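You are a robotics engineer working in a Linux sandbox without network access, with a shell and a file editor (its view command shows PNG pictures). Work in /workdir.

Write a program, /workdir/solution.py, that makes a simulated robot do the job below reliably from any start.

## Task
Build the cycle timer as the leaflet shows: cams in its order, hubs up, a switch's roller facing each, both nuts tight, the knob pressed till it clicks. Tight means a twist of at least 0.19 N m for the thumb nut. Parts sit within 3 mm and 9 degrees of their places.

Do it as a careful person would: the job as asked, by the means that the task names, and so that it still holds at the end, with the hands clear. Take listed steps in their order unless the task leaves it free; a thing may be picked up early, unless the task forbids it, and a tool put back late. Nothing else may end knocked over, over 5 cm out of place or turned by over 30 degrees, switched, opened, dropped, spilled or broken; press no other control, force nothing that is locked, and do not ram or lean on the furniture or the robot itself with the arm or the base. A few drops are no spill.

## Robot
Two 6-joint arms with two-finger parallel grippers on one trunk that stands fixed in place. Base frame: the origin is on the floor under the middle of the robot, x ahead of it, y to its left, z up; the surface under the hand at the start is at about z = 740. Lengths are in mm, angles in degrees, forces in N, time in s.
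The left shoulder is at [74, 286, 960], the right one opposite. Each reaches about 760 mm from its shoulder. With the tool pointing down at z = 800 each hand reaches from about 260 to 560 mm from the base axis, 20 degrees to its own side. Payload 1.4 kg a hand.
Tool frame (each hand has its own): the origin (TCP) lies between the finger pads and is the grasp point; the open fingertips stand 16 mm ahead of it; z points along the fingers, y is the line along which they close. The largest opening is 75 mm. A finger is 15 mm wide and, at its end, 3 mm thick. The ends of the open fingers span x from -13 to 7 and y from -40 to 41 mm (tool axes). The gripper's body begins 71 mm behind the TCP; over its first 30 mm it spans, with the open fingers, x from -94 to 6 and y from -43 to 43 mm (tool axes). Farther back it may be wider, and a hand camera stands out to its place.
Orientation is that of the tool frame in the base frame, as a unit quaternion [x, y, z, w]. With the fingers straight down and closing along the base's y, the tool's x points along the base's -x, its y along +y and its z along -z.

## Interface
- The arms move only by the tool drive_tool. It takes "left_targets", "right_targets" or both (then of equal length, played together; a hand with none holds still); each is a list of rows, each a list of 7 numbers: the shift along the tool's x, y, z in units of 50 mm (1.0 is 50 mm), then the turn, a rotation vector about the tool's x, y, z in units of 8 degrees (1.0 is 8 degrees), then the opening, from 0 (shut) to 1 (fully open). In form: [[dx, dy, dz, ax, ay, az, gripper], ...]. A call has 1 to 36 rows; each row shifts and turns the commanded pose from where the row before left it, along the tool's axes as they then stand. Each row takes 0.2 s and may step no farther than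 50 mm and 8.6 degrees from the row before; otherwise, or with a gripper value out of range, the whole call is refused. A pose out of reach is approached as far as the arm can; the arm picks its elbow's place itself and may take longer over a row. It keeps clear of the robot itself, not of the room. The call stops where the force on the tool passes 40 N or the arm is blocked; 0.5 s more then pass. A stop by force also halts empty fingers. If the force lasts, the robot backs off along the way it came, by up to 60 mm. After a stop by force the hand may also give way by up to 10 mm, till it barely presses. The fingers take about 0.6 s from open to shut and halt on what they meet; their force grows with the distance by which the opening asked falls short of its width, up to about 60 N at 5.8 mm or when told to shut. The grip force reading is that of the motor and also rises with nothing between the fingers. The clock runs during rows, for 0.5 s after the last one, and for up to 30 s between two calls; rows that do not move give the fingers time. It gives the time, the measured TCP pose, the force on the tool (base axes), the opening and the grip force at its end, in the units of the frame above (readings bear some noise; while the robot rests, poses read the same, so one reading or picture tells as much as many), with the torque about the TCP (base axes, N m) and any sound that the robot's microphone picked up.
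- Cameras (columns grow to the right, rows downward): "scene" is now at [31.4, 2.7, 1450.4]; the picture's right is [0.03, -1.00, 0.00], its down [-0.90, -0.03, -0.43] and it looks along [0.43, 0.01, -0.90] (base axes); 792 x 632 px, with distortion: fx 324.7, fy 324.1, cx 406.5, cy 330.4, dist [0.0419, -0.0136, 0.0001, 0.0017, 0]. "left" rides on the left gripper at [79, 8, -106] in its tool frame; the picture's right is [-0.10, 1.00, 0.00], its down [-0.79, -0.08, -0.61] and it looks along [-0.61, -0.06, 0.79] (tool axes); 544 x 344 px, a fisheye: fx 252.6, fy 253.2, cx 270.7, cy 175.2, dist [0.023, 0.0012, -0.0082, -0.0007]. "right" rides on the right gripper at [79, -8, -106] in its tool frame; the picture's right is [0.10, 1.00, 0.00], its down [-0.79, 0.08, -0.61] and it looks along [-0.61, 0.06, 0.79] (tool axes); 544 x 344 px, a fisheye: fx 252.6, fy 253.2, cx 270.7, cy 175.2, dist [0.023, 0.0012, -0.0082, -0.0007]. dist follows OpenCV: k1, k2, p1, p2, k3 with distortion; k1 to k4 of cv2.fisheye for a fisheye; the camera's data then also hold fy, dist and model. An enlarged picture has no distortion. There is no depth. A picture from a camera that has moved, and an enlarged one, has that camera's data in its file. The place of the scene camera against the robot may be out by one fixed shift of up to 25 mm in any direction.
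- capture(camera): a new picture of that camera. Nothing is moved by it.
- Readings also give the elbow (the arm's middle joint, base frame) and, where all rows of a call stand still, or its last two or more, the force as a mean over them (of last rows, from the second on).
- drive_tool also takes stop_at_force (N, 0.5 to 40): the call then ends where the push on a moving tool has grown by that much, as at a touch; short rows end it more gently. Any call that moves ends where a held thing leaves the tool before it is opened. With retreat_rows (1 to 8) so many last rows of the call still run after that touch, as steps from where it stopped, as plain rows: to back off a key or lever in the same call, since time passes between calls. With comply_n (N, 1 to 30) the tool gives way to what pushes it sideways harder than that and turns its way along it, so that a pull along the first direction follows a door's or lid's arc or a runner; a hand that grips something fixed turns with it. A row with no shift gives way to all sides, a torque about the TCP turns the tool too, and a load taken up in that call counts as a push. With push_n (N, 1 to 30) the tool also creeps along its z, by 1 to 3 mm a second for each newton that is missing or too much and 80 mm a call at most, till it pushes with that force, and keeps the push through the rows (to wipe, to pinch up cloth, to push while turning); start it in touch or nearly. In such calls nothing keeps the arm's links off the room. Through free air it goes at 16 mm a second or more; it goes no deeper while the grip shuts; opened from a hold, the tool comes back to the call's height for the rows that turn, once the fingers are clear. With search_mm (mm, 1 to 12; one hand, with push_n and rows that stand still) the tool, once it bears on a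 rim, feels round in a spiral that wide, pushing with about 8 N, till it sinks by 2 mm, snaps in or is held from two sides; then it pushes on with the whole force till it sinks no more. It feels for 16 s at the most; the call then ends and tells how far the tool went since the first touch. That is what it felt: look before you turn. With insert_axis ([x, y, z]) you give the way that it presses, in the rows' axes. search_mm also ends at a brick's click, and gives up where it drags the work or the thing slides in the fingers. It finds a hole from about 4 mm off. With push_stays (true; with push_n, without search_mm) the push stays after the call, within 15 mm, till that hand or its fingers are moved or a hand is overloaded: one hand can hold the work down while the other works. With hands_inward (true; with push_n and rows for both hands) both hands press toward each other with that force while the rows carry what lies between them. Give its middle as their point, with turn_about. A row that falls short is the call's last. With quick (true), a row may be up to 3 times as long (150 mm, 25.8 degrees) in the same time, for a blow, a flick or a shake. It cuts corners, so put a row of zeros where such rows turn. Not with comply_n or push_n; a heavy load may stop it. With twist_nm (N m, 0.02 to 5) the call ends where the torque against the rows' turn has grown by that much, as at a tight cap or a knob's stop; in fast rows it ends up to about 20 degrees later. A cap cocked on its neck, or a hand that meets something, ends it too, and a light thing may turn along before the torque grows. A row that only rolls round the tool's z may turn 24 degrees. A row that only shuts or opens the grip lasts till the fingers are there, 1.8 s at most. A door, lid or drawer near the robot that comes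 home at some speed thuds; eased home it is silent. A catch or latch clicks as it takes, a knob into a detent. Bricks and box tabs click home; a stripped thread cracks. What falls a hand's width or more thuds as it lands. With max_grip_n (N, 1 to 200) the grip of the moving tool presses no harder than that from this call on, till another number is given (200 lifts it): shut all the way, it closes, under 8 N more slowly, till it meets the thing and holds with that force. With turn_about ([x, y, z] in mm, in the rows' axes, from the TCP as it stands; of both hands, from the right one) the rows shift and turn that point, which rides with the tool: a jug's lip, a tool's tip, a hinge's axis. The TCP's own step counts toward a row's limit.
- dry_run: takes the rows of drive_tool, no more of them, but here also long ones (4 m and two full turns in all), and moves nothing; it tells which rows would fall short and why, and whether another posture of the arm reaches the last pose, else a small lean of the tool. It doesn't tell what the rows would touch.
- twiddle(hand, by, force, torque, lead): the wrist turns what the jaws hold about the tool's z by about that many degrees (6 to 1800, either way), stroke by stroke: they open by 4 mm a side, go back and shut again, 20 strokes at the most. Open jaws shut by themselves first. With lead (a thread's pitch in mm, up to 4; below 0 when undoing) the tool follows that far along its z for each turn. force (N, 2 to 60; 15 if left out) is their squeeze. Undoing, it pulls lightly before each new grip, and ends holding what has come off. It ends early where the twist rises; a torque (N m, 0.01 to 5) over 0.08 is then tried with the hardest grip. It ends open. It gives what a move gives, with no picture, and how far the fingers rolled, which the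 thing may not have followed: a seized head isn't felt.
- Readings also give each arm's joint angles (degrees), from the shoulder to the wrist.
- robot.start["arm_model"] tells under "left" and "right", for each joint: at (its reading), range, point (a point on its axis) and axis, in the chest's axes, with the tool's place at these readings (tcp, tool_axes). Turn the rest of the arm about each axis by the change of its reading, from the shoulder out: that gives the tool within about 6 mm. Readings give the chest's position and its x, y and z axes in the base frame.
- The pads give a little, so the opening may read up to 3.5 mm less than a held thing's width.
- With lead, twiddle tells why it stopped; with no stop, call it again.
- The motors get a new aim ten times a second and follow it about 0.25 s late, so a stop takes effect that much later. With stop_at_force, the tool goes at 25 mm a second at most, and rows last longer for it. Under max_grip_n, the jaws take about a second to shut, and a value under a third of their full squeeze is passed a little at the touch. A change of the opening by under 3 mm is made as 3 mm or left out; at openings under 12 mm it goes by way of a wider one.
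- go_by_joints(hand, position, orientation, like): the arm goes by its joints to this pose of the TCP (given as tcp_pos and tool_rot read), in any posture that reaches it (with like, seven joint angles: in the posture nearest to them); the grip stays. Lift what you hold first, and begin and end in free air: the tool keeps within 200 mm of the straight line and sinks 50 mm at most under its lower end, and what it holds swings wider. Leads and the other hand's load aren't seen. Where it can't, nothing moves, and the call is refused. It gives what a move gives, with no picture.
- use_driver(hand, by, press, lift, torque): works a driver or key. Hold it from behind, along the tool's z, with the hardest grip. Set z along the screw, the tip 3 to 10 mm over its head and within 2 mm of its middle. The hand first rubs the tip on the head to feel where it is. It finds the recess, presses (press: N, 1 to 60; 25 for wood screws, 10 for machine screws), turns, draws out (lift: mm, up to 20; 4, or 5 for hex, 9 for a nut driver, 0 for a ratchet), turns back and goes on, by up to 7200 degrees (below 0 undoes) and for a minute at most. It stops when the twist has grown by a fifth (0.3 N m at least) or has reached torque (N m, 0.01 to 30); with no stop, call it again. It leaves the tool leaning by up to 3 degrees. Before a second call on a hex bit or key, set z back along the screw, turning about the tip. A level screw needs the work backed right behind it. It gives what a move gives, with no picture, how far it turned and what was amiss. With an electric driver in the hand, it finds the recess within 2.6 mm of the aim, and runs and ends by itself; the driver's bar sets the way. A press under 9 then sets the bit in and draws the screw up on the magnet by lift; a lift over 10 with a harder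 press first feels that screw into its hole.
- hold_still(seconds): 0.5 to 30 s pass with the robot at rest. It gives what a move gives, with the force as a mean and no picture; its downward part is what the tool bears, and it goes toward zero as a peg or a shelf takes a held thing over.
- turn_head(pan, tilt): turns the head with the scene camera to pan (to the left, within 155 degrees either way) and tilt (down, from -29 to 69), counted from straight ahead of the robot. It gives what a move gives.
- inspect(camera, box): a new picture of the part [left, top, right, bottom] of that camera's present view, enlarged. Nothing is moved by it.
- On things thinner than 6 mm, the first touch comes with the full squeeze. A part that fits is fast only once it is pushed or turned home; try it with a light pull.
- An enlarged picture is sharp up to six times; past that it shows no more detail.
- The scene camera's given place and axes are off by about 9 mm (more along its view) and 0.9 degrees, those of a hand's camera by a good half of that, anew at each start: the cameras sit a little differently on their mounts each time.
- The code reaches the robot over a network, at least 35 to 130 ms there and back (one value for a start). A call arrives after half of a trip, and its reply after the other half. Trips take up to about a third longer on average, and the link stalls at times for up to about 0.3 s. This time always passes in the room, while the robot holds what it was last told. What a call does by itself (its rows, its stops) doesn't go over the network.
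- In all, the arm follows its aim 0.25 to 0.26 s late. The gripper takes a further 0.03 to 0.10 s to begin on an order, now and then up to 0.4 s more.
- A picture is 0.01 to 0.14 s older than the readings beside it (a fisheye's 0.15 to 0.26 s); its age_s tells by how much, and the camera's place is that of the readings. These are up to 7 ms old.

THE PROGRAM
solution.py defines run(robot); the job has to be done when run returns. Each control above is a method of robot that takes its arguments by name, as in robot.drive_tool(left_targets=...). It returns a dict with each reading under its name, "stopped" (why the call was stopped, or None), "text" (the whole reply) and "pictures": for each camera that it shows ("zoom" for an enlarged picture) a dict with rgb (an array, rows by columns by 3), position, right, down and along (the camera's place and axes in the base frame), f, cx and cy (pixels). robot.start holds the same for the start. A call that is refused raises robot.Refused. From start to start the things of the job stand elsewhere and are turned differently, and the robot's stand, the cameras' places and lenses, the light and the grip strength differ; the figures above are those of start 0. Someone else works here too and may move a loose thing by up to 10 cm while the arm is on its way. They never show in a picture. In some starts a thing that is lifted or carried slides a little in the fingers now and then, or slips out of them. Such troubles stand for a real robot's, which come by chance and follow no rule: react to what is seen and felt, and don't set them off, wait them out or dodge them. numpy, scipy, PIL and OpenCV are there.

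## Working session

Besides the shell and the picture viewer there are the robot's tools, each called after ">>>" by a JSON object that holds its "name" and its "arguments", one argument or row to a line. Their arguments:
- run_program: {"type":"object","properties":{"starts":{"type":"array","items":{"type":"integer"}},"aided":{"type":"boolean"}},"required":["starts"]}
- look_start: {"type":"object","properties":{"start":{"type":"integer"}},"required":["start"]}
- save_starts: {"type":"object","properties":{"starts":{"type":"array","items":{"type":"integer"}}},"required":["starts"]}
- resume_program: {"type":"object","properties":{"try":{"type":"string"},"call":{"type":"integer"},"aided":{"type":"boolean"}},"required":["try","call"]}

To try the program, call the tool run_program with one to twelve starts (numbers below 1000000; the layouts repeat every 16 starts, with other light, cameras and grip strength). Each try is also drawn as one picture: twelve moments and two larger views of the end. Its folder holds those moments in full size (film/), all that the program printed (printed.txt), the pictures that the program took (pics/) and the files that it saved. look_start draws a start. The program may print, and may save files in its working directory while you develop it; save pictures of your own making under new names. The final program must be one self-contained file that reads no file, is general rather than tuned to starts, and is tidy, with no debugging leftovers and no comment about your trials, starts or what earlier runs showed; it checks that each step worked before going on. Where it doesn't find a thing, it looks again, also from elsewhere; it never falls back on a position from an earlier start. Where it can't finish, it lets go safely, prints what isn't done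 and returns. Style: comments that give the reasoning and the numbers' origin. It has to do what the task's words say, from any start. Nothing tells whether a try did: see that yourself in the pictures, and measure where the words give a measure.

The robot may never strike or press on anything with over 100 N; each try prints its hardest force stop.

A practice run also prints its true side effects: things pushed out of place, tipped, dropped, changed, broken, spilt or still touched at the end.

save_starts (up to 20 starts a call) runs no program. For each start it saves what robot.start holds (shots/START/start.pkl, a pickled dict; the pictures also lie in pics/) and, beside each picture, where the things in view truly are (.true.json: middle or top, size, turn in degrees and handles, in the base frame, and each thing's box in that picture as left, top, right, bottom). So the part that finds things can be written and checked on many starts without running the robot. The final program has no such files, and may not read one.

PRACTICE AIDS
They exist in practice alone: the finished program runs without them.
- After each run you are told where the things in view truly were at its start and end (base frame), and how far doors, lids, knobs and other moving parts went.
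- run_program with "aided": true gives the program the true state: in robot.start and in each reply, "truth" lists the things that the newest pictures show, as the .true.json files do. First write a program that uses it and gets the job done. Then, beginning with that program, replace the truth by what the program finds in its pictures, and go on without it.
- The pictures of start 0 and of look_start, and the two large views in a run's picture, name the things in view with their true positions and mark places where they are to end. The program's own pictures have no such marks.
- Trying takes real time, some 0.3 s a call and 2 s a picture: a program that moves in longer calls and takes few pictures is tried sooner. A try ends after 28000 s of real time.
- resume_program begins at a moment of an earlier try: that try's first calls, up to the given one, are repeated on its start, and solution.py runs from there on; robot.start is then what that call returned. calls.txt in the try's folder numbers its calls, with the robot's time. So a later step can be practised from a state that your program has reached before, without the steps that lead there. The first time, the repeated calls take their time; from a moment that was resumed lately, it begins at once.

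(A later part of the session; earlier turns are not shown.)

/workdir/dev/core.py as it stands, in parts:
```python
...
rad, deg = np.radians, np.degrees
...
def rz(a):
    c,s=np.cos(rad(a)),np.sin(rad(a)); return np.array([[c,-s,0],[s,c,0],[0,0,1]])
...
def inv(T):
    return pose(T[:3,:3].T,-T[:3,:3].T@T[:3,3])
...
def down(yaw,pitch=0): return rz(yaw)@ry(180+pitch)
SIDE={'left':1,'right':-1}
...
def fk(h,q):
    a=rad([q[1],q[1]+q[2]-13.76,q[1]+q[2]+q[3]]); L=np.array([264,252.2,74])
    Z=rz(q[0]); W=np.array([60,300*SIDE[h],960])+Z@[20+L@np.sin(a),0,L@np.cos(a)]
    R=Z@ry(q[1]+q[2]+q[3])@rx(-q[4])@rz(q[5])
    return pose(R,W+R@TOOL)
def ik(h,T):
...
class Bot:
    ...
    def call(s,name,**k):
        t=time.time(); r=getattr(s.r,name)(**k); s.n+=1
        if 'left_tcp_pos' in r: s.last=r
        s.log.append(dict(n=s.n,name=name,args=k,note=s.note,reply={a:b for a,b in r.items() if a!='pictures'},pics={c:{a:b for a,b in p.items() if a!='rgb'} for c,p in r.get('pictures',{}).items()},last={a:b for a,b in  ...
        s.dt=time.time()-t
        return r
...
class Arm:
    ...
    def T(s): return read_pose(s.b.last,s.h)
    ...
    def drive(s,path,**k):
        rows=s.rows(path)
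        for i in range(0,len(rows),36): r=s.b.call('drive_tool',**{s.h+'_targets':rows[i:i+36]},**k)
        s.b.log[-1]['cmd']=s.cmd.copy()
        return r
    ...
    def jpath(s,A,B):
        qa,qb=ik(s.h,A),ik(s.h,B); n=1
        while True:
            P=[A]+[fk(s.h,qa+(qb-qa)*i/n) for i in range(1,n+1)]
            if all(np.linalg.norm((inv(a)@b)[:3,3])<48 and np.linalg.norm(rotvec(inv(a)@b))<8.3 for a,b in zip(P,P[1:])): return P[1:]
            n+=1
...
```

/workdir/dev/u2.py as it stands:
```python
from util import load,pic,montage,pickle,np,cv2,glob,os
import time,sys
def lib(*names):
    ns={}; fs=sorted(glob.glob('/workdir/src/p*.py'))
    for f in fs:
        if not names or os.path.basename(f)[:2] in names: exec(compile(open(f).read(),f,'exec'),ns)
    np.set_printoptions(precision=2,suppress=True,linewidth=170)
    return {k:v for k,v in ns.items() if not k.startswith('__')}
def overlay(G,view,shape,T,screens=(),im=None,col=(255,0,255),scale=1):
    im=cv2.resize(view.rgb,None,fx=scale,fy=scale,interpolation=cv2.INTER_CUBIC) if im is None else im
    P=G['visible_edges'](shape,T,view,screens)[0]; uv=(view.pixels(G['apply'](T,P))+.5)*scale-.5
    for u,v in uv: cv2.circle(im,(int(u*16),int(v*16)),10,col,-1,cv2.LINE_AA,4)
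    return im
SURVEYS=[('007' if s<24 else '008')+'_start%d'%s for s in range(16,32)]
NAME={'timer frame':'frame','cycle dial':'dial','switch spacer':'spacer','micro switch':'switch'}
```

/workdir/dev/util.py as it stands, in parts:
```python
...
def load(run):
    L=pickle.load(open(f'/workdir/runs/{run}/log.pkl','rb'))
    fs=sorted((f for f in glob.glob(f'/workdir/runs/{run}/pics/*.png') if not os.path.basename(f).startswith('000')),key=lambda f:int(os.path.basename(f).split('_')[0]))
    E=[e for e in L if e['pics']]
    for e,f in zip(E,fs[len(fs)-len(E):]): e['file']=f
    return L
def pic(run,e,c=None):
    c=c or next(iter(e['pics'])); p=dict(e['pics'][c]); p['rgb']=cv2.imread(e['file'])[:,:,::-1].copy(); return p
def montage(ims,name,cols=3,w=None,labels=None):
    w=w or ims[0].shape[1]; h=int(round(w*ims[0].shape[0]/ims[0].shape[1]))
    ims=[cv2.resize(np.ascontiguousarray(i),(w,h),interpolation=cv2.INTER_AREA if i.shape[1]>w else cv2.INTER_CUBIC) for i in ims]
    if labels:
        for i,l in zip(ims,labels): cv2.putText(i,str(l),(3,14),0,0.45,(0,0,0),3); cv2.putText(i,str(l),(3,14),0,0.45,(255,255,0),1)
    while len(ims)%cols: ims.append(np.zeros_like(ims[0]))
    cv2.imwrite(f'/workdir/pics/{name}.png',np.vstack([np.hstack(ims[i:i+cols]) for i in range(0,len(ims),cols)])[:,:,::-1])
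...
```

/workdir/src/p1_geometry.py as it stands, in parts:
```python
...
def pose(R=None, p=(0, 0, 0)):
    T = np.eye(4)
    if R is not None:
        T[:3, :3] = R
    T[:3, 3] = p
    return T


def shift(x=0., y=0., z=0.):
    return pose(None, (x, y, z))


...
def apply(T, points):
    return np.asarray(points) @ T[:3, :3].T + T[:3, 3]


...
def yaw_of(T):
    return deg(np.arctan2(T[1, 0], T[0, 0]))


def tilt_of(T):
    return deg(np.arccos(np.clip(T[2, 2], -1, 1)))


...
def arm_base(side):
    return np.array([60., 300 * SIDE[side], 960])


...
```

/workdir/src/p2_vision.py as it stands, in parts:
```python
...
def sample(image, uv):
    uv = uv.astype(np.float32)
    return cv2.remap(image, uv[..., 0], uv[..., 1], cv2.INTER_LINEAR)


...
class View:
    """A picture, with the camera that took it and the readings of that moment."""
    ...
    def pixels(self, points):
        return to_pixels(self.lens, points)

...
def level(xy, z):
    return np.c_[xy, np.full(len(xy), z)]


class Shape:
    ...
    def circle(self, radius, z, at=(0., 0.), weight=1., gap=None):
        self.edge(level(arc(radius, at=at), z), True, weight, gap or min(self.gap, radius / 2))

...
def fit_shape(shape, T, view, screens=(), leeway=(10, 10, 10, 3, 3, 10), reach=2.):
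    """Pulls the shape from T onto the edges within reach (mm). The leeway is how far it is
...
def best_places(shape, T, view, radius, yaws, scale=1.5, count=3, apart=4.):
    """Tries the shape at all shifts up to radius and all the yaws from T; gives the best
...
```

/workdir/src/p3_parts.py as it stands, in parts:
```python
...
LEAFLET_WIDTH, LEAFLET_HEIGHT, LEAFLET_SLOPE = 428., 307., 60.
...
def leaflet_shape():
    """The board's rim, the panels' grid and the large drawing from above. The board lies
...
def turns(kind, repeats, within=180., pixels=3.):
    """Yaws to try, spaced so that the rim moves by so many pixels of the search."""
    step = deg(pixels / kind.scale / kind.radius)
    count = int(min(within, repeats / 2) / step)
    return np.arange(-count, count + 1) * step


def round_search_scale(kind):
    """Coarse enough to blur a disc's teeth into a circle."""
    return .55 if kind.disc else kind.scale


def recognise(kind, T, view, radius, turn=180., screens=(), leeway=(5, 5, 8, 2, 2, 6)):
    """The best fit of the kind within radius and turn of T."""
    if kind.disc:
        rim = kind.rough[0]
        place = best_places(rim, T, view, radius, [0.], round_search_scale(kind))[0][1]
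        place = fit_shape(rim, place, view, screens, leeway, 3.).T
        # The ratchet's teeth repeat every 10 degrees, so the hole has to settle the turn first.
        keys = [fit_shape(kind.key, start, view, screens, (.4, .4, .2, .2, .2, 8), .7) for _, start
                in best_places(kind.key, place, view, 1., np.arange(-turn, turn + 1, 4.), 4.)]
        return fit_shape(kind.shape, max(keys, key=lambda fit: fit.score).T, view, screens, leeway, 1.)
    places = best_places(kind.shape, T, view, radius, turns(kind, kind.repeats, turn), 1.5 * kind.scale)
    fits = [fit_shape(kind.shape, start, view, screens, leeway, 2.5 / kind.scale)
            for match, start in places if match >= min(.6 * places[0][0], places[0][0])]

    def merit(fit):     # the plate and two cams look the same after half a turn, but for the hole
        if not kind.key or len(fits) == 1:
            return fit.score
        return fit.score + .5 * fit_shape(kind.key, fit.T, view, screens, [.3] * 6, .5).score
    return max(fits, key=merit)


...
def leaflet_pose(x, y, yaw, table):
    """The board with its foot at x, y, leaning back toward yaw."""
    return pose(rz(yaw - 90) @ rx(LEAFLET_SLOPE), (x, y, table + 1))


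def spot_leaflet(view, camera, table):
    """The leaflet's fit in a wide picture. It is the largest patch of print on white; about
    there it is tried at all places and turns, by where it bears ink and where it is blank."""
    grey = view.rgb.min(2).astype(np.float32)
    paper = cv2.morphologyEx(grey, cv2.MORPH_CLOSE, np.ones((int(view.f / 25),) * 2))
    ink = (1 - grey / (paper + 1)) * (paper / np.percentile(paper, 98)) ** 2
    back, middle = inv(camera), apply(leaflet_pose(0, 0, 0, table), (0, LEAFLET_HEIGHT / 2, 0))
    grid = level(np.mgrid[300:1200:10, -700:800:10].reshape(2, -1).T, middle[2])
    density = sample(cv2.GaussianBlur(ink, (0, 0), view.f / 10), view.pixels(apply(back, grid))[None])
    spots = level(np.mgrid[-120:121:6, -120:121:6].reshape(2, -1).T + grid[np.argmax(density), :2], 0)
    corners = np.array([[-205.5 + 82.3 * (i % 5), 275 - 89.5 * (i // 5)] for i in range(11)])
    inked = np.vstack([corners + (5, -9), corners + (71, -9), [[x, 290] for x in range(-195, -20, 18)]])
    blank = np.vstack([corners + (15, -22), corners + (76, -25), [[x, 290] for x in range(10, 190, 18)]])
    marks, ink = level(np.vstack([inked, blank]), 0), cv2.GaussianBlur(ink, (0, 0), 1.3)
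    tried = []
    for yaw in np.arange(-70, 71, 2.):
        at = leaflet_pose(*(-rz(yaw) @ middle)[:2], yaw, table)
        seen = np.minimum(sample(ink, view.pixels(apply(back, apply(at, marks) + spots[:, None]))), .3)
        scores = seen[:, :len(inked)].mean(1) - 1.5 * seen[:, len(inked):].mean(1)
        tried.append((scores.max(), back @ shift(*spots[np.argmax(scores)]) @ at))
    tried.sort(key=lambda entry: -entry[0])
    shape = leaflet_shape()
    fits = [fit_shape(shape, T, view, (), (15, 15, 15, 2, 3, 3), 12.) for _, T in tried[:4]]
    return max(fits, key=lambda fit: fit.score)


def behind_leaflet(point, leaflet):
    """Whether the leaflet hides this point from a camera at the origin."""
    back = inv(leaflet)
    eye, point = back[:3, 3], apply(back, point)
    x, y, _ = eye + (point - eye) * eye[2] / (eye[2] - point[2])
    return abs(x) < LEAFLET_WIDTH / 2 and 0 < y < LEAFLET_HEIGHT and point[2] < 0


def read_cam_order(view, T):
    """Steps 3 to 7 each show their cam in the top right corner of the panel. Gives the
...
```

View /workdir/pics/a.png

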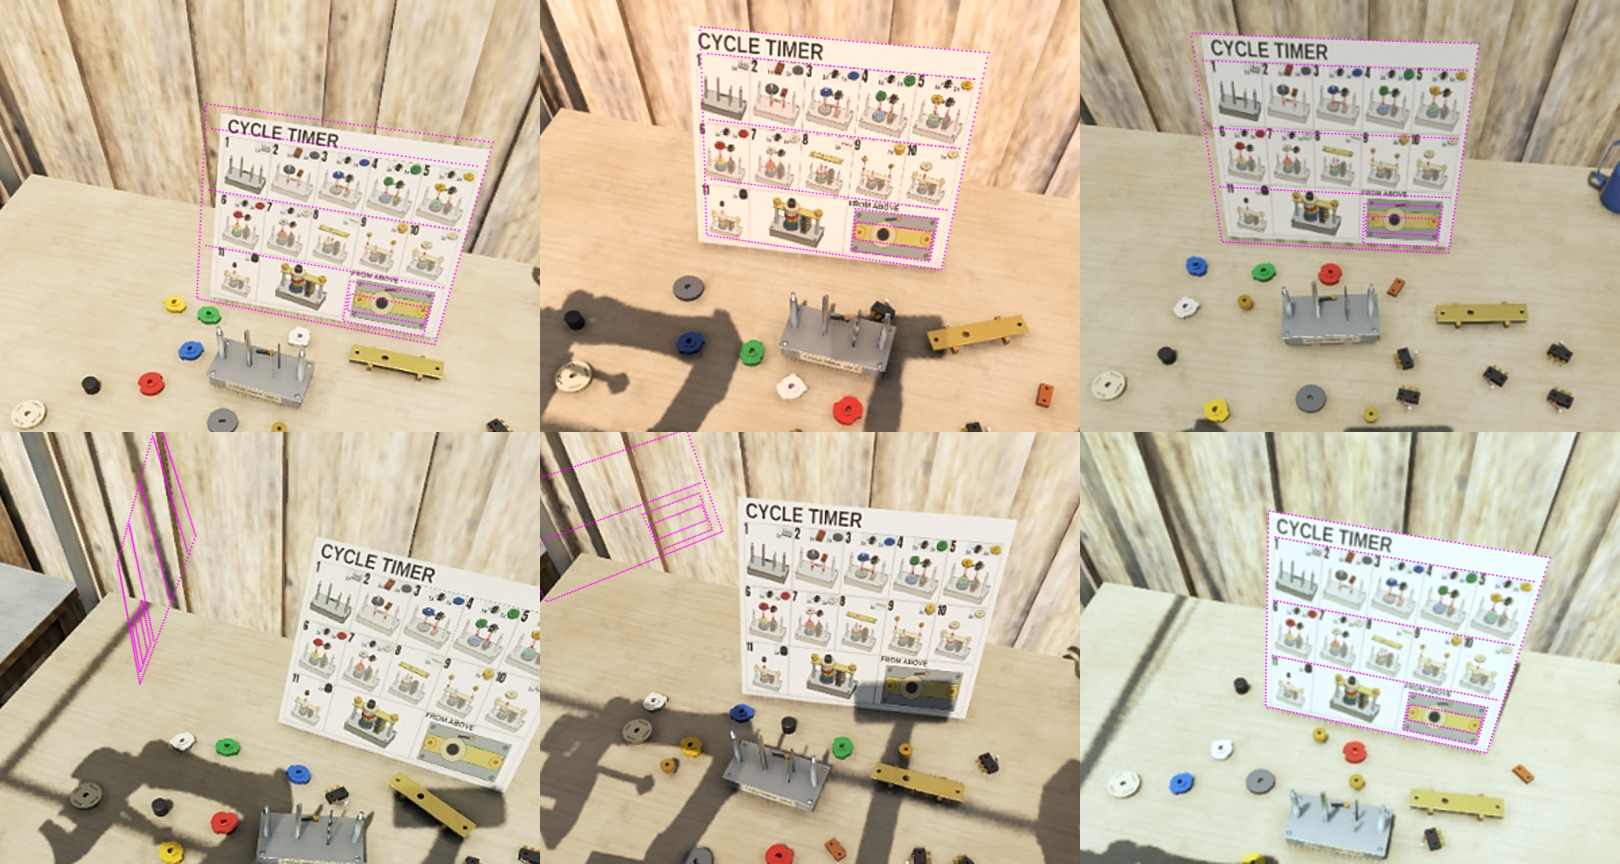

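```bash
cd /workdir; python - <<'EOF'
s=open('src/p3_parts.py').read()
a=s.index('def spot_leaflet'); b=s.index('def behind_leaflet')
s=s[:a]+'''def spot_leaflet(view, camera, table):
    """The leaflet's fit in a wide picture. It is the largest patch of print on white; about
    there it is tried at all places and turns, by where it bears ink and where it is blank."""
    grey = view.rgb.min(2).astype(np.float32)
    size = int(view.f / 22)
    paper = np.minimum(*(cv2.morphologyEx(grey, cv2.MORPH_CLOSE, np.ones(box))
                         for box in ((size, 1), (1, size))))     # long gaps in a wall are no ink
    ink = (1 - grey / (paper + 1)) * (paper / np.percentile(paper, 98)) ** 2
    back, middle = inv(camera), apply(leaflet_pose(0, 0, 0, table), (0, LEAFLET_HEIGHT / 2, 0))
    grid = level(np.mgrid[300:1200:10, -700:800:10].reshape(2, -1).T, middle[2])
    density = cv2.GaussianBlur(np.maximum(ink - .15, 0), (0, 0), view.f / 10)
    centre = grid[np.argmax(sample(density, view.pixels(apply(back, grid))[None]))]
    corners = np.array([[-205.5 + 82.3 * (i % 5), 275 - 89.5 * (i // 5)] for i in range(11)])
    inked = np.vstack([corners + (5, -9), corners + (71, -9), [[x, 290] for x in range(-195, -20, 18)]])
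    blank = np.vstack([corners + (15, -22), corners + (76, -25), [[x, 290] for x in range(10, 190, 18)]])
    marks, ink = level(np.vstack([inked, blank]), 0), cv2.GaussianBlur(ink, (0, 0), 1.3)

    def best(yaw, centre, offsets):
        at = leaflet_pose(0, 0, yaw, table)
        at[:3, 3] = centre - at[:3, :3] @ (0, LEAFLET_HEIGHT / 2, 0)
        seen = sample(ink, view.pixels(apply(back, apply(at, marks) + offsets[:, None])))
        seen = np.minimum(seen, .3)
        scores = seen[:, :len(inked)].mean(1) - 1.5 * seen[:, len(inked):].mean(1)
        return scores.max(), yaw, centre + offsets[np.argmax(scores)], shift(*offsets[np.argmax(scores)]) @ at
    flat = level(np.mgrid[-120:121:6, -120:121:6].reshape(2, -1).T, 0)
    coarse = sorted((best(yaw, centre, flat) for yaw in range(-70, 71, 3)), key=lambda b: -b[0])
    # The camera's own height is uncertain, so the second round also tries up and down.
    around = np.mgrid[-40:41:4, -16:17:4, -32:33:4].reshape(3, -1).T
    fine = [max((best(yaw + turn, centre, around) for turn in (-1.5, 0, 1.5)), key=lambda b: b[0])
            for _, yaw, centre, _ in coarse[:4]]
    fits = [fit_shape(leaflet_shape(), back @ b[3], view, (), (15, 15, 15, 2, 3, 3), 8.) for b in fine]
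    return max(fits, key=lambda fit: fit.score)


'''+s[b:]
a=s.index("        rim = kind.rough[0]"); b=s.index("    places = best_places(kind.shape, T, view, radius, turns(kind, kind.repeats, turn)")
s=s[:a]+'''        place = best_places(kind.rough[0], T, view, radius, [0.], round_search_scale(kind))[0][1]
        rim = fit_shape(kind.rough[0], place, view, screens, leeway, 3.)
        # The ratchet's teeth repeat every 10 degrees, so the hole has to settle the turn first.
        keys = [fit_shape(kind.key, start, view, screens, (.4, .4, .2, .2, .2, 8), .7) for _, start
                in best_places(kind.key, rim.T, view, 1., np.arange(-turn, turn + 1, 4.), 4.)]
        place = max(keys, key=lambda fit: fit.score).T
        place[:3, 3] = rim.T[:3, 3]
        fit = max((fit_shape(kind.shape, place @ pose(rz(lag)), view, screens, leeway, .8)
                   for lag in (0, -3.3, 3.3)), key=lambda fit: fit.score)
        fit.score = max(fit.score, rim.score)       # from afar the teeth do not show
        return fit
'''+s[b:]
open('src/p3_parts.py','w').write(s)
EOF
cd dev; export OMP_NUM_THREADS=1; (python t14.py 0 > o0 2>&1 &  python t14.py 1 > o1 2>&1; wait; cat o0 o1)
```

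```text
0.82 bgyrw 16 17 25s ['MISS dial [195.0, 238.0]'] low [('knob', 0.41, [322.0, 291.0])] rest [('top plate', 0.36), ('knob', 0.18)]
0.46  18 17 28s ['MISS ratchet wheel [332.0, 66.0]'] low [('frame', 0.5, [522.0, 162.0])] rest [('thumb nut', 0.49), ('thumb nut', 0.29)]
0.31  20 18 26s ['yaw ratchet wheel 166'] low [('frame', 0.41, [508.0, 182.0]), ('yellow cam', 0.44, [624.0, 375.0])] rest [('thumb nut', 0.47), ('thumb nut', 0.44)]
0.18  22 18 29s [] low [] rest [('thumb nut', 0.52), ('thumb nut', 0.51)]
0.46  24 17 28s ['MISS ratchet wheel [268.0, 216.0]'] low [('ratchet wheel', 0.21, [781.0, 7.0])] rest [('thumb nut', 0.51), ('dial', 0.33)]
0.20  26 18 29s [] low [('ratchet wheel', 0.39, [546.0, 434.0]), ('frame', 0.41, [508.0, 151.0])] rest [('thumb nut', 0.5), ('thumb nut', 0.49)]
0.33  28 18 27s ['yaw ratchet wheel -140'] low [('ratchet wheel', 0.47, [329.0, 100.0]), ('knob', 0.49, [389.0, 342.0])] rest [('thumb nut', 0.44), ('thumb nut', 0.44)]
0.20  30 17 24s ['MISS yellow cam [182.0, 202.0]'] low [] rest [('thumb nut', 0.46), ('thumb nut', 0.39)]
0.18  17 18 28s [] low [('knob', 0.5, [596.0, 384.0])] rest [('thumb nut', 0.48), ('thumb nut', 0.42)]
0.35  19 18 25s [] low [('frame', 0.48, [406.0, 175.0])] rest [('thumb nut', 0.51), ('white cam', 0.21)]
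0.26  21 17 25s ['MISS switch [389.0, -191.0]'] low [('knob', 0.4, [583.0, 453.0])] rest [('thumb nut', 0.46), ('thumb nut', 0.44)]
0.45  23 18 25s [] low [] rest [('thumb nut', 0.52), ('dial', 0.3)]
0.18  25 18 29s ['MISS thumb nut [231.0, 74.0]'] low [] rest [('thumb nut', 0.5), ('knob', 0.29)]
0.41  27 17 27s ['MISS ratchet wheel [195.0, 192.0]', 'MISS white cam [210.0, 581.0]', 'MISS dial [169.0, 451.0]'] low [('knob', 0.18, [453.0, -244.0]), ('ratchet wheel', 0.25, [779.0, 397.0])] rest [('thumb nut', 0.42), ('top plate', 0.38)]
0.25  29 18 26s [] low [('thumb nut', 0.46, [178.0, 62.0]), ('ratchet wheel', 0.49, [216.0, 242.0])] rest [('thumb nut', 0.46), ('thumb nut', 0.44)]
0.19  31 18 26s [] low [] rest [('thumb nut', 0.46), ('thumb nut', 0.41)]
```

```bash
cd /workdir/dev; cat > t15.py <<'EOF'
from u2 import *
G=lib('p1','p2','p3'); globals().update(G); ims=[]
for s in (22,25,31):
    r=SURVEYS[s-16]; L=load(r); v=View(pic(r,next(e for e in L if e['note']=='wide')),'scene'); f=spot_leaflet(v,v.given_pose,740)
    ims.append(overlay(G,v,leaflet_shape(),f.T,scale=2)[60:800,300:1300])
    grey = v.rgb.min(2).astype(np.float32); size=int(v.f/22)
    paper = np.minimum(*(cv2.morphologyEx(grey, cv2.MORPH_CLOSE, np.ones(box)) for box in ((size, 1), (1, size))))
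    ink = (1 - grey / (paper + 1)) * (paper / np.percentile(paper, 98)) ** 2
    ims.append(cv2.resize(np.dstack([np.clip(ink*600,0,255).astype(np.uint8)]*3),None,fx=2,fy=2)[60:800,300:1300])
montage(ims[::2]+ims[1::2],'a',3,w=500)
EOF
python t15.py
```

```text
(no output)
```

View /workdir/pics/a.png

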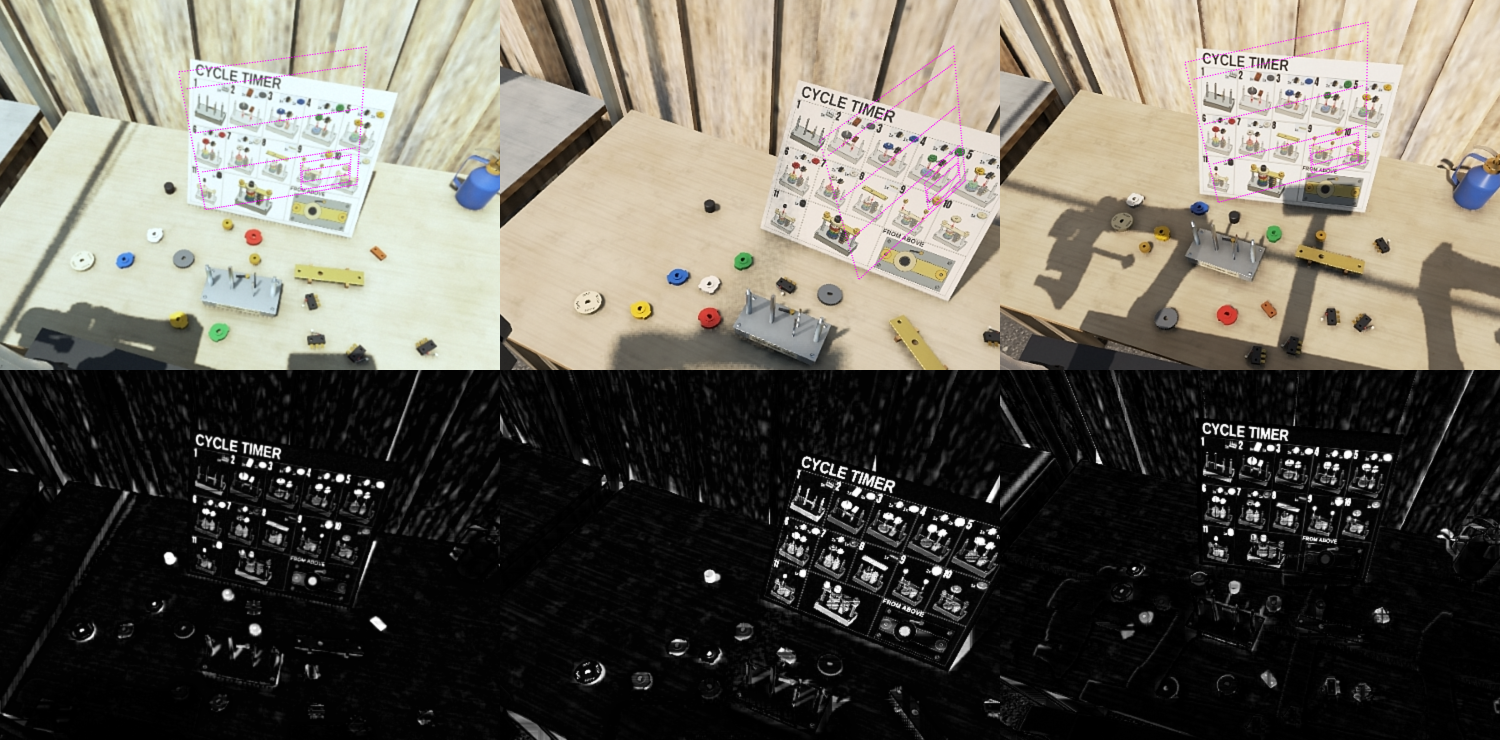

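```bash
cd /workdir; python - <<'EOF'
s=open('src/p3_parts.py').read()
a=s.index("    corners = np.array([[-205.5"); b=s.index("    fits = [fit_shape(leaflet_shape()")
s=s[:a]+'''    corners = np.array([[-205.5 + 82.3 * (i % 5), 275 - 89.5 * (i // 5)] for i in range(10)])
    title = np.array([[x, 290] for x in range(-190, -20, 18)])
    rim = np.array([[x, y] for x in (-218, 218) for y in range(30, 300, 45)])
    inked = np.vstack([title, corners + (3, -9), corners[1:7] + (71, -9), corners + (32, -40),
                       [[-50, 30], [-50, 60]]])
    blank = np.vstack([title + (205, 3), rim, corners + (41, -88), [[-108, 50], [25, 50]]])
    marks = level(np.vstack([inked, blank]), 0)

    def best(yaw, centre, offsets, ink):
        at = leaflet_pose(0, 0, yaw, table)
        at[:3, 3] = centre - at[:3, :3] @ (0, LEAFLET_HEIGHT / 2, 0)
        seen = sample(ink, view.pixels(apply(back, apply(at, marks) + offsets[:, None])))
        scores = seen[:, :len(inked)].mean(1) - seen[:, len(inked):].mean(1)
        offset = offsets[np.argmax(scores)]
        return scores.max(), yaw, centre + offset, shift(*offset) @ at
    soft, sharp = (np.sqrt(cv2.GaussianBlur(ink, (0, 0), view.f / k) + .02) for k in (130, 260))
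    flat = level(np.mgrid[-120:121:6, -120:121:6].reshape(2, -1).T, 0)
    coarse = sorted((best(yaw, centre, flat, soft) for yaw in range(-70, 71, 3)), key=lambda b: -b[0])
    # The camera's own height is uncertain, so the second round also tries up and down.
    around = np.mgrid[-40:41:4, -16:17:4, -32:33:4].reshape(3, -1).T
    fine = [max((best(yaw + turn, centre, around, sharp) for turn in (-1.5, 0, 1.5)), key=lambda b: b[0])
            for _, yaw, centre, _ in coarse[:4]]
'''+s[b:]
open('src/p3_parts.py','w').write(s)
EOF
cd dev; cat > t15.py <<'EOF'
from u2 import *
G=lib('p1','p2','p3'); globals().update(G); ims=[]
for r in SURVEYS:
    t0=time.time(); L=load(r); v=View(pic(r,next(e for e in L if e['note']=='wide')),'scene'); f=spot_leaflet(v,v.given_pose,740); W=v.given_pose@f.T
    print(r[-2:],'%.2f %.1fs'%(f.score,time.time()-t0),W[:3,3],'%.1f %.1f'%(yaw_of(W)+90,tilt_of(W)),''.join(n[0] for n in read_cam_order(v,f.T) or []))
EOF
python t15.py
```

```text
16 0.82 0.8s [590.59 105.06 729.82] 28.1 60.1 bgyrw
17 0.13 0.8s [707.7  208.46 708.73] -71.6 60.1 
18 0.14 0.8s [712.61 -90.99 710.56] -67.8 59.9 
19 0.20 0.6s [841.27 331.03 707.37] -68.2 60.2 
20 0.80 0.8s [700.18 125.85 700.72] 1.6 60.1 bgyrw
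21 0.12 0.8s [707.57 178.93 708.73] -65.5 59.9 
22 0.18 0.6s [660.77 151.92 735.86] 30.6 60.2 
23 0.16 0.9s [675.21 293.05 739.97] -2.7 60.0 
24 0.18 0.8s [734.86  42.35 763.49] 66.5 60.0 
25 0.32 0.7s [624.06  93.44 738.76] -11.5 60.0 
26 0.24 0.8s [741.91 250.62 740.5 ] 27.9 60.2 
27 0.44 0.8s [452.69 489.11 734.42] 44.9 60.2 
28 0.15 0.6s [706.88 117.77 711.39] -70.9 60.1 
29 0.13 0.8s [631.21 134.03 706.73] -67.8 60.6 
30 0.25 0.8s [608.63 270.92 715.75] 48.7 60.1 
31 0.15 0.7s [708.41 162.16 709.22] -65.5 60.2 /workdir/src/p3_parts.py:332: RuntimeWarning: invalid value encountered in sqrt
  soft, sharp = (np.sqrt(cv2.GaussianBlur(ink, (0, 0), view.f / k) + .02) for k in (130, 260))
```

```bash
cd /workdir; sed -i 's|size = int(view.f / 22)|size = 2 * int(view.f / 44) + 1|' src/p3_parts.py; cd dev; python t15.py
```

```text
16 0.82 0.9s [590.59 105.06 729.82] 28.1 60.1 bgyrw
17 0.22 1.0s [740.11 111.75 710.97] 27.4 59.9 
18 0.42 1.0s [713.27  25.07 742.37] -26.4 60.2 
19 0.21 0.7s [747.02 139.83 716.86] 32.6 60.1 
20 0.80 0.8s [700.18 125.85 700.72] 1.6 60.1 bgyrw
21 0.31 0.9s [710.52 106.89 713.22] 7.0 59.9 
22 0.18 0.7s [660.77 151.92 735.86] 30.6 60.2 
23 0.16 0.9s [675.21 293.05 739.97] -2.7 60.0 
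24 0.18 0.8s [734.86  42.35 763.49] 66.5 60.0 
25 0.32 0.7s [624.06  93.44 738.76] -11.5 60.0 
26 0.24 1.0s [741.91 250.62 740.5 ] 27.9 60.2 
27 0.44 1.0s [452.69 489.11 734.42] 44.9 60.2 
28 0.55 0.7s [681.87 112.19 710.19] -0.3 60.1 
29 0.25 1.0s [658.76  90.22 708.27] 21.9 60.0 
30 0.25 0.8s [608.63 270.92 715.75] 48.7 60.1 
31 0.16 0.7s [728.82  28.84 749.06] 62.3 60.0 
```

```bash
cd /workdir/dev; cat > t17.py <<'EOF'
from u2 import *
G=lib('p1','p2','p3'); globals().update(G); ims=[]
src=open('../src/p3_parts.py').read(); a=src.index('def spot_leaflet'); b=src.index('def behind_leaflet')
exec(src[a:b].replace('return max(fits, key=lambda fit: fit.score)','return locals()'))
for s in (30,22):
    r=SURVEYS[s-16]; L=load(r); v=View(pic(r,next(e for e in L if e['note']=='wide')),'scene'); d=spot_leaflet(v,v.given_pose,740)
    print([(round(float(c[0]),3),c[1]) for c in d['coarse'][:8]],d['centre'])
    im=cv2.resize(np.dstack([np.clip(d['soft']*350,0,255).astype(np.uint8)]*3),None,fx=3,fy=3)
    uv=v.pixels(apply(inv(v.given_pose)@d['coarse'][0][3],d['marks']))*3+1
    for i,(x,y) in enumerate(uv): cv2.circle(im,(int(x),int(y)),3,(255,0,0) if i<len(d['inked']) else (0,255,0),-1)
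    ims.append(im[150:1050,600:1700])
montage(ims,'a',2,w=700)
EOF
python t17.py
```

```text
[(0.096, 59), (0.095, 56), (0.093, 47), (0.088, 50), (0.085, 53), (0.084, 44), (0.084, 65), (0.084, 62)] [720.   450.   873.93]
[(0.083, 32), (0.08, -1), (0.079, 35), (0.079, 44), (0.079, 47), (0.078, 29), (0.074, 2), (0.074, 50)] [850.   260.   873.93]
```

View /workdir/pics/a.png

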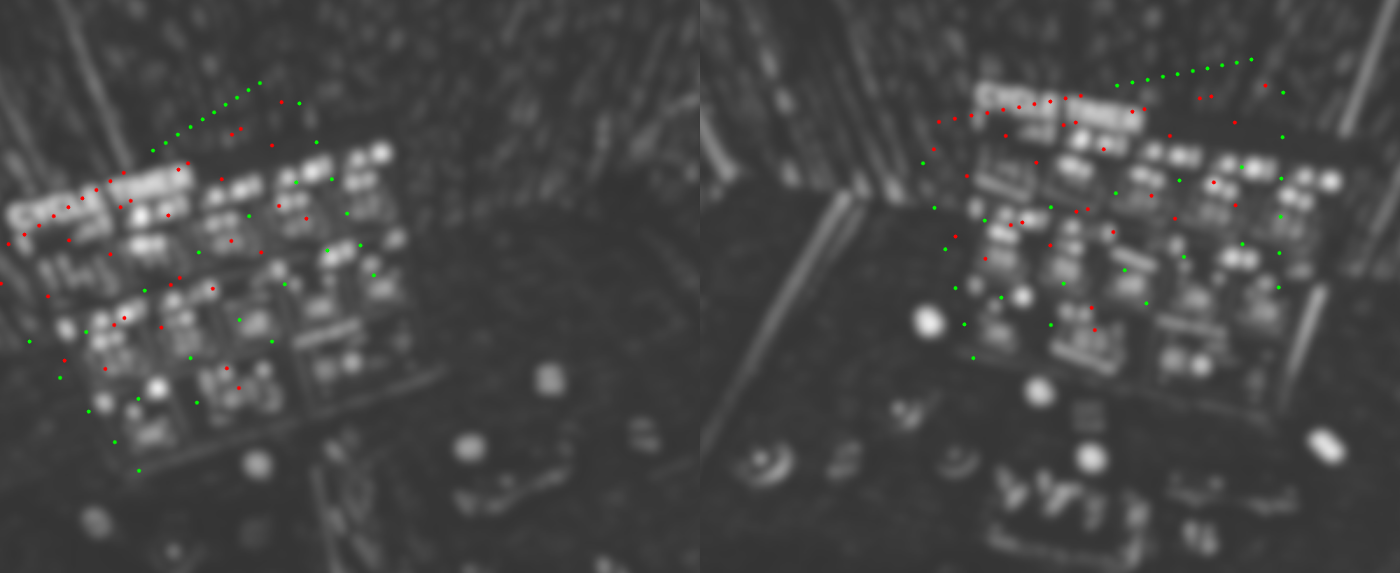

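```bash
cd /workdir; python - <<'EOF'
s=open('src/p3_parts.py').read()
s=s.replace("    back, middle = inv(camera), apply(leaflet_pose(0, 0, 0, table), (0, LEAFLET_HEIGHT / 2, 0))\n","    busiest = (-50, 200, 0)     # title and icons draw the print's middle up and to the left\n    back, middle = inv(camera), apply(leaflet_pose(0, 0, 0, table), busiest)\n")
s=s.replace("centre - at[:3, :3] @ (0, LEAFLET_HEIGHT / 2, 0)","centre - at[:3, :3] @ busiest")
s=s.replace("np.maximum(ink - .15, 0), (0, 0), view.f / 10)","np.clip(ink - .15, 0, .2), (0, 0), view.f / 8)")
s=s.replace("np.mgrid[-120:121:6, -120:121:6]","np.mgrid[-150:151:6, -150:151:6]")
open('src/p3_parts.py','w').write(s)
EOF
cd dev; python t15.py
```

```text
16 0.82 1.1s [590.64 105.07 729.77] 28.1 60.1 bgyrw
17 0.80 0.9s [659.37 111.45 736.24] 8.2 60.8 bgyrw
18 0.81 0.8s [677.36 -47.37 741.69] -26.3 59.8 bgyrw
19 0.79 0.8s [646.64 136.01 738.82] 4.2 59.8 bgyrw
20 0.80 1.1s [699.97 125.84 700.86] 1.6 60.0 bgyrw
21 0.80 1.0s [693.56 120.07 719.59] 1.3 60.4 bgyrw
22 0.79 1.0s [587.62 147.12 748.64] 1.0 60.2 bgyrw
23 0.82 1.1s [615.79 152.71 742.91] -2.4 60.1 bgyrw
24 0.83 0.8s [624.35 172.12 735.72] -3.0 60.4 bgyrw
25 0.80 1.1s [631.78  81.34 735.97] -4.0 60.1 bgyrw
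26 0.78 0.9s [675.92 240.6  760.65] 11.0 61.0 bgyrw
27 0.81 1.1s [514.53 425.96 736.51] 45.7 61.0 bgyrw
28 0.81 1.0s [680.92  88.79 710.96] 0.3 59.9 bgyrw
29 0.78 1.1s [592.64  81.36 736.21] 9.9 61.2 bgyrw
30 0.82 1.0s [545.38 240.88 741.79] 30.8 60.8 bgyrw
31 0.77 1.0s [654.57  83.35 736.53] 3.8 60.1 bgyrw
```

```bash
cd /workdir
cd dev; cat > t18.py <<'EOF'
from u2 import *
G=lib('p1'); globals().update(G); out={}
for i,r in enumerate(SURVEYS):
    L=load(r); truth=next(e['reply']['truth'] for e in L if e['note']=='wide'); out[i]=truth; s=''
    for t in truth:
        p=np.array(t['centre'][:2]); d={h:norm(p-arm_base(h)[:2]) for h in SIDE}; h=min(d,key=d.get)
        if t['name']=='timer frame':
            F=pose(rz(t['yaw']),[*p,0]); s+='frame '+' '.join('%d'%norm(apply(F,[x,0,0])[:2]-arm_base('left')[:2]) for x in (-68,-20,27,68))+' |'
        elif d[h]>520:
            a=deg(np.arctan2(*(p-arm_base(h)[:2])[::-1])); s+=' %s %s%d'%(NAME.get(t['name'],t['name'])[:6],h[0],d[h])+('(%d)'%abs((t['yaw']-a+90)%180-90) if t['name'] in('top plate','micro switch') else '')
    print(i,s)
pickle.dump(out,open('layouts.pkl','wb'))
e=[e for e in load('009_start1') if e['pics']][1]; print(e['pics']['zoom']['right'],e['pics']['zoom']['position'],e['last']['left_tool_rot'],e['last']['left_tcp_pos'])
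EOF
python t18.py
```

```text
0 frame 548 501 455 415 | switch r596(79) switch r554(7) top pl r591(76) thumb  r588
1 frame 475 428 383 344 | green  l521 top pl r582(73) thumb  l589
2 frame 512 488 469 455 | blue c l581 green  l602 yellow l570 red ca l641 white  l525 top pl r539(41) dial l708
3 frame 348 376 406 435 | switch r527(11) top pl l591(81)
4 frame 487 492 502 514 | green  l589 yellow l602 white  l604 top pl r625(66)
5 frame 418 428 442 458 | green  l537 red ca l584 white  l598 top pl r521(45) thumb  l556
6 frame 325 346 371 396 | spacer r539
7 frame 349 362 381 401 | switch r601(50)
8 frame 358 365 377 392 |
9 frame 370 379 394 411 |
10 frame 430 443 461 479 | switch l552(4) top pl r566(85)
11 frame 270 303 339 373 | spacer l532 switch r549(11) switch l646(59) top pl l562(41)
12 frame 451 471 495 518 | spacer r593 blue c l554 green  l547 red ca l578
13 frame 432 386 341 303 |
14 frame 348 374 403 432 | switch r614(75) thumb  r540
15 frame 410 413 421 432 | blue c l524 green  l536 white  l530
[0.1 1.  0. ] [ 217.2  164.3 1074.6] [0.0, 1.0, 0.003, 0.003] [297.0, 156.4, 969.7]
```

```bash
cd /workdir
cat > dev/e7.py <<'EOF'
def run(robot):
    b = Bot(robot); t0=time.time(); out=[]
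    try: go(b,out)
    finally: pickle.dump(out,open('settle.pkl','wb')); print('real %.0f'%(time.time()-t0))
def go(b,out):
    L=Arm(b,'left'); rng=np.random.default_rng(0); h='left'
    base=pose(down(-20),[440,250,930]); q0=ik(h,base); L.drive(L.jpath(L.cmd,base))
    S=np.array([.8,1.2,-1,1,-.9,.9])
    alt=lambda a:[x*(-1)**i for i,x in enumerate(a)]+[0,0]
    D={'d9':alt([1.5,1.2,1,.8,.65,.5,.35,.2]),'d15':alt(np.linspace(1.5,.3,14)),'d5':alt([1.6,1.2,.8,.45]),'w9':[a for a in alt([1.1,.75,.5,.25])[:-1] for _ in (0,1)]}
    def play(qs):
        P=[]; c=L.cmd
        for q in qs: P+=L.jpath(c,fk(h,q)); c=P[-1]
        L.drive(P)
    for k in range(8):
        for m,amp in D.items():
            q=q0+rng.uniform(-1,1,6); play([q+a*S for a in amp]); out.append((m,q,L.q()-q))
            if m=='d15':
                for a in (.7,1.,1.3) :
                    s=rng.choice([-1,1],6); p=L.q(); play([p+a*s*abs(S),p,p]); out.append((('pulse',a),s,(L.q()-p)*s))
            if m=='d9':
                p=L.q(); n=(1,4)[k%2]; play([q+[0,2.*i/n,0,0,0,0] for i in range(1,n+1)]); out.append((('j2',n),q,L.q()-p))
    for k in range(4):
        X=fk(h,q0+rng.uniform(-1,1,6)); t=b.last['time']
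        r=b.call('go_by_joints',hand=h,position=X[:3,3].tolist(),orientation=Rot.from_matrix(X[:3,:3]).as_quat().tolist()); L.cmd=X
        out.append(('gbj',r['time']-t,L.q()-ik(h,X))); play([ik(h,X)+a*S for a in D['d9']]); out.append(('gbj+d',0,L.q()-ik(h,X)))
EOF
cat dev/core.py dev/e7.py > solution.py
cat > dev/t19.py <<'EOF'
from util import *
G=lib('core.py'); globals().update(G)
for f in sorted(glob.glob('../runs/%s_*/settle.pkl'%sys.argv[1])):
    o=pickle.load(open(f,'rb')); print(f)
    for m in dict.fromkeys(x[0] for x in o):
        d=[x for x in o if x[0]==m]; E=np.array([x[2] for x in d]); s=str(m).ljust(14)+'%s sd %s'%(E.mean(0),E.std(0))
        if m[0] in 'dw': s+=' xyz sd %s'%np.std([fk('left',x[1]+x[2])[:3,3]-fk('left',x[1])[:3,3] for x in d],0)
        if m=='gbj': s+=' t %s'%[round(x[1],1) for x in d]
        print(s)
EOF
```

```text
(no output)
```

>>> {"name": "run_program", "arguments": {
  "starts": [8,9,13]
}}

```text
start 8: the program ran to its end; ended at 140 s after 73 calls; force stops 0; side effects: none; picture: runs/011_start8/film.png
truly, at the start (base frame, mm): timer frame middle [406.0, 170.0, 799.0], turned -96.0 degrees; ratchet wheel middle [268.0, 216.0, 744.0], turned 25.0 degrees; switch spacer middle [208.0, -168.0, 744.0], turned 75.0 degrees; blue cam middle [548.0, 407.0, 745.0], turned -173.0 degrees; micro switch middle [395.0, 36.0, 745.0], turned -139.0 degrees; green cam middle [529.0, 328.0, 745.0], turned 63.0 degrees; micro switch middle [337.0, -113.0, 745.0], turned 121.0 degrees; yellow cam middle [324.0, 461.0, 745.0], turned -90.0 degrees; micro switch middle [330.0, -194.0, 745.0], turned 13.0 degrees; red cam middle [288.0, 38.0, 745.0], turned 57.0 degrees; micro switch middle [213.0, 47.0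, 745.0], turned -135.0 degrees; white cam middle [523.0, 76.0, 745.0], turned -96.0 degrees; micro switch middle [399.0, -228.0, 745.0], turned -142.0 degrees; top plate middle [491.0, -59.0, 753.0], turned -96.0 degrees; cycle dial middle [451.0, 369.0, 744.0], turned -132.0 degrees; thumb nut middle [544.0, 132.0, 748.0], turned 101.0 degrees
truly, at the end (base frame, mm): timer frame middle [406.0, 170.0, 799.0], turned -96.0 degrees; ratchet wheel middle [268.0, 216.0, 744.0], turned 25.0 degrees; switch spacer middle [208.0, -168.0, 744.0], turned 75.0 degrees; blue cam middle [548.0, 407.0, 745.0], turned -173.0 degrees; micro switch middle [395.0, 36.0, 745.0], turned -139.0 degrees; green cam middle [529.0, 328.0, 745.0], turned 63.0 degrees; micro switch middle [337.0, -113.0, 745.0], turned 121.0 degrees; yellow cam middle [324.0, 461.0, 745.0], turned -90.0 degrees; micro switch middle [330.0, -194.0, 745.0], turned 13.0 degrees; red cam middle [288.0, 38.0, 745.0], turned 57.0 degrees; micro switch middle [213.0, 47.0, 745.0], turned -135.0 degrees; white cam middle [523.0, 76.0, 745.0], turned -96.0 degrees; micro switch middle [399.0, -228.0, 745.0], turned -142.0 degrees; top plate middle [491.0, -59.0, 753.0], turned -96.0 degrees; cycle dial middle [451.0, 369.0, 744.0], turned -132.0 degrees; thumb nut middle [544.0, 132.0, 748.0], turned 101.0 degrees
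real 195

start 9: the program ran to its end; ended at 135 s after 73 calls; force stops 0; side effects: none; picture: runs/011_start9/film.png
truly, at the start (base frame, mm): timer frame middle [421.0, 165.0, 799.0], turned -93.0 degrees; ratchet wheel middle [539.0, 106.0, 744.0], turned 13.0 degrees; switch spacer middle [301.0, -192.0, 744.0], turned 171.0 degrees; blue cam middle [459.0, 410.0, 745.0], turned -77.0 degrees; micro switch middle [522.0, 196.0, 745.0], turned -14.0 degrees; green cam middle [549.0, 301.0, 745.0], turned -102.0 degrees; micro switch middle [288.0, 220.0, 745.0], turned -92.0 degrees; yellow cam middle [360.0, 438.0, 745.0], turned -78.0 degrees; micro switch middle [308.0, 88.0, 745.0], turned 39.0 degrees; red cam middle [396.0, 305.0, 745.0], turned 153.0 degrees; micro switch middle [380.0, -205.0, 745.0], turned -9.0 degrees; white cam middle [468.0, 340.0, 745.0], turned 83.0 degrees; micro switch middle [567.0, -205.0, 745.0], turned -164.0 degrees; top plate middle [478.0, -85.0, 753.0], turned -132.0 degrees; cycle dial middle [334.0, 542.0, 744.0], turned -136.0 degrees; thumb nut middle [231.0, 74.0, 748.0], turned -114.0 degrees
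truly, at the end (base frame, mm): timer frame middle [421.0, 165.0, 799.0], turned -93.0 degrees; ratchet wheel middle [539.0, 106.0, 744.0], turned 13.0 degrees; switch spacer middle [301.0, -192.0, 744.0], turned 171.0 degrees; blue cam middle [459.0, 410.0, 745.0], turned -77.0 degrees; micro switch middle [522.0, 196.0, 745.0], turned -14.0 degrees; green cam middle [549.0, 301.0, 745.0], turned -102.0 degrees; micro switch middle [288.0, 220.0, 745.0], turned -92.0 degrees; yellow cam middle [360.0, 438.0, 745.0], turned -78.0 degrees; micro switch middle [308.0, 88.0, 745.0], turned 39.0 degrees; red cam middle [396.0, 305.0, 745.0], turned 153.0 degrees; micro switch middle [380.0, -205.0, 745.0], turned -9.0 degrees; white cam middle [468.0, 340.0, 745.0], turned 83.0 degrees; micro switch middle [567.0, -205.0, 745.0], turned -164.0 degrees; top plate middle [478.0, -85.0, 753.0], turned -132.0 degrees; cycle dial middle [334.0, 542.0, 744.0], turned -136.0 degrees; thumb nut middle [231.0, 74.0, 748.0], turned -114.0 degrees
real 195

start 13: the program ran to its end; ended at 137 s after 73 calls; force stops 0; side effects: none; picture: runs/011_start13/film.png
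truly, at the start (base frame, mm): timer frame middle [415.0, 206.0, 799.0], turned -177.0 degrees; ratchet wheel middle [223.0, 223.0, 744.0], turned -35.0 degrees; switch spacer middle [206.0, -117.0, 744.0], turned -147.0 degrees; blue cam middle [367.0, 397.0, 745.0], turned -34.0 degrees; micro switch middle [370.0, -155.0, 745.0], turned -148.0 degrees; green cam middle [450.0, 62.0, 745.0], turned -27.0 degrees; micro switch middle [248.0, 4.0, 745.0], turned -1.0 degrees; yellow cam middle [251.0, 309.0, 745.0], turned -75.0 degrees; micro switch middle [344.0, 93.0, 745.0], turned -82.0 degrees; red cam middle [398.0, 302.0, 745.0], turned 165.0 degrees; micro switch middle [329.0, -40.0, 745.0], turned -161.0 degrees; white cam middle [273.0, 125.0, 745.0], turned -125.0 degrees; micro switch middle [338.0, -227.0, 745.0], turned -106.0 degrees; top plate middle [463.0, -63.0, 753.0], turned -95.0 degrees; cycle dial middle [424.0, 492.0, 744.0], turned -104.0 degrees; thumb nut middle [188.0, 43.0, 748.0], turned -4.0 degrees
truly, at the end (base frame, mm): timer frame middle [415.0, 206.0, 799.0], turned -177.0 degrees; ratchet wheel middle [223.0, 223.0, 744.0], turned -35.0 degrees; switch spacer middle [206.0, -117.0, 744.0], turned -147.0 degrees; blue cam middle [367.0, 397.0, 745.0], turned -34.0 degrees; micro switch middle [370.0, -155.0, 745.0], turned -148.0 degrees; green cam middle [450.0, 62.0, 745.0], turned -27.0 degrees; micro switch middle [248.0, 4.0, 745.0], turned -1.0 degrees; yellow cam middle [251.0, 309.0, 745.0], turned -75.0 degrees; micro switch middle [344.0, 93.0, 745.0], turned -82.0 degrees; red cam middle [398.0, 302.0, 745.0], turned 165.0 degrees; micro switch middle [329.0, -40.0, 745.0], turned -161.0 degrees; white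 cam middle [273.0, 125.0, 745.0], turned -125.0 degrees; micro switch middle [338.0, -227.0, 745.0], turned -106.0 degrees; top plate middle [463.0, -63.0, 753.0], turned -95.0 degrees; cycle dial middle [424.0, 492.0, 744.0], turned -104.0 degrees; thumb nut middle [188.0, 43.0, 748.0], turned -4.0 degrees
real 195
```

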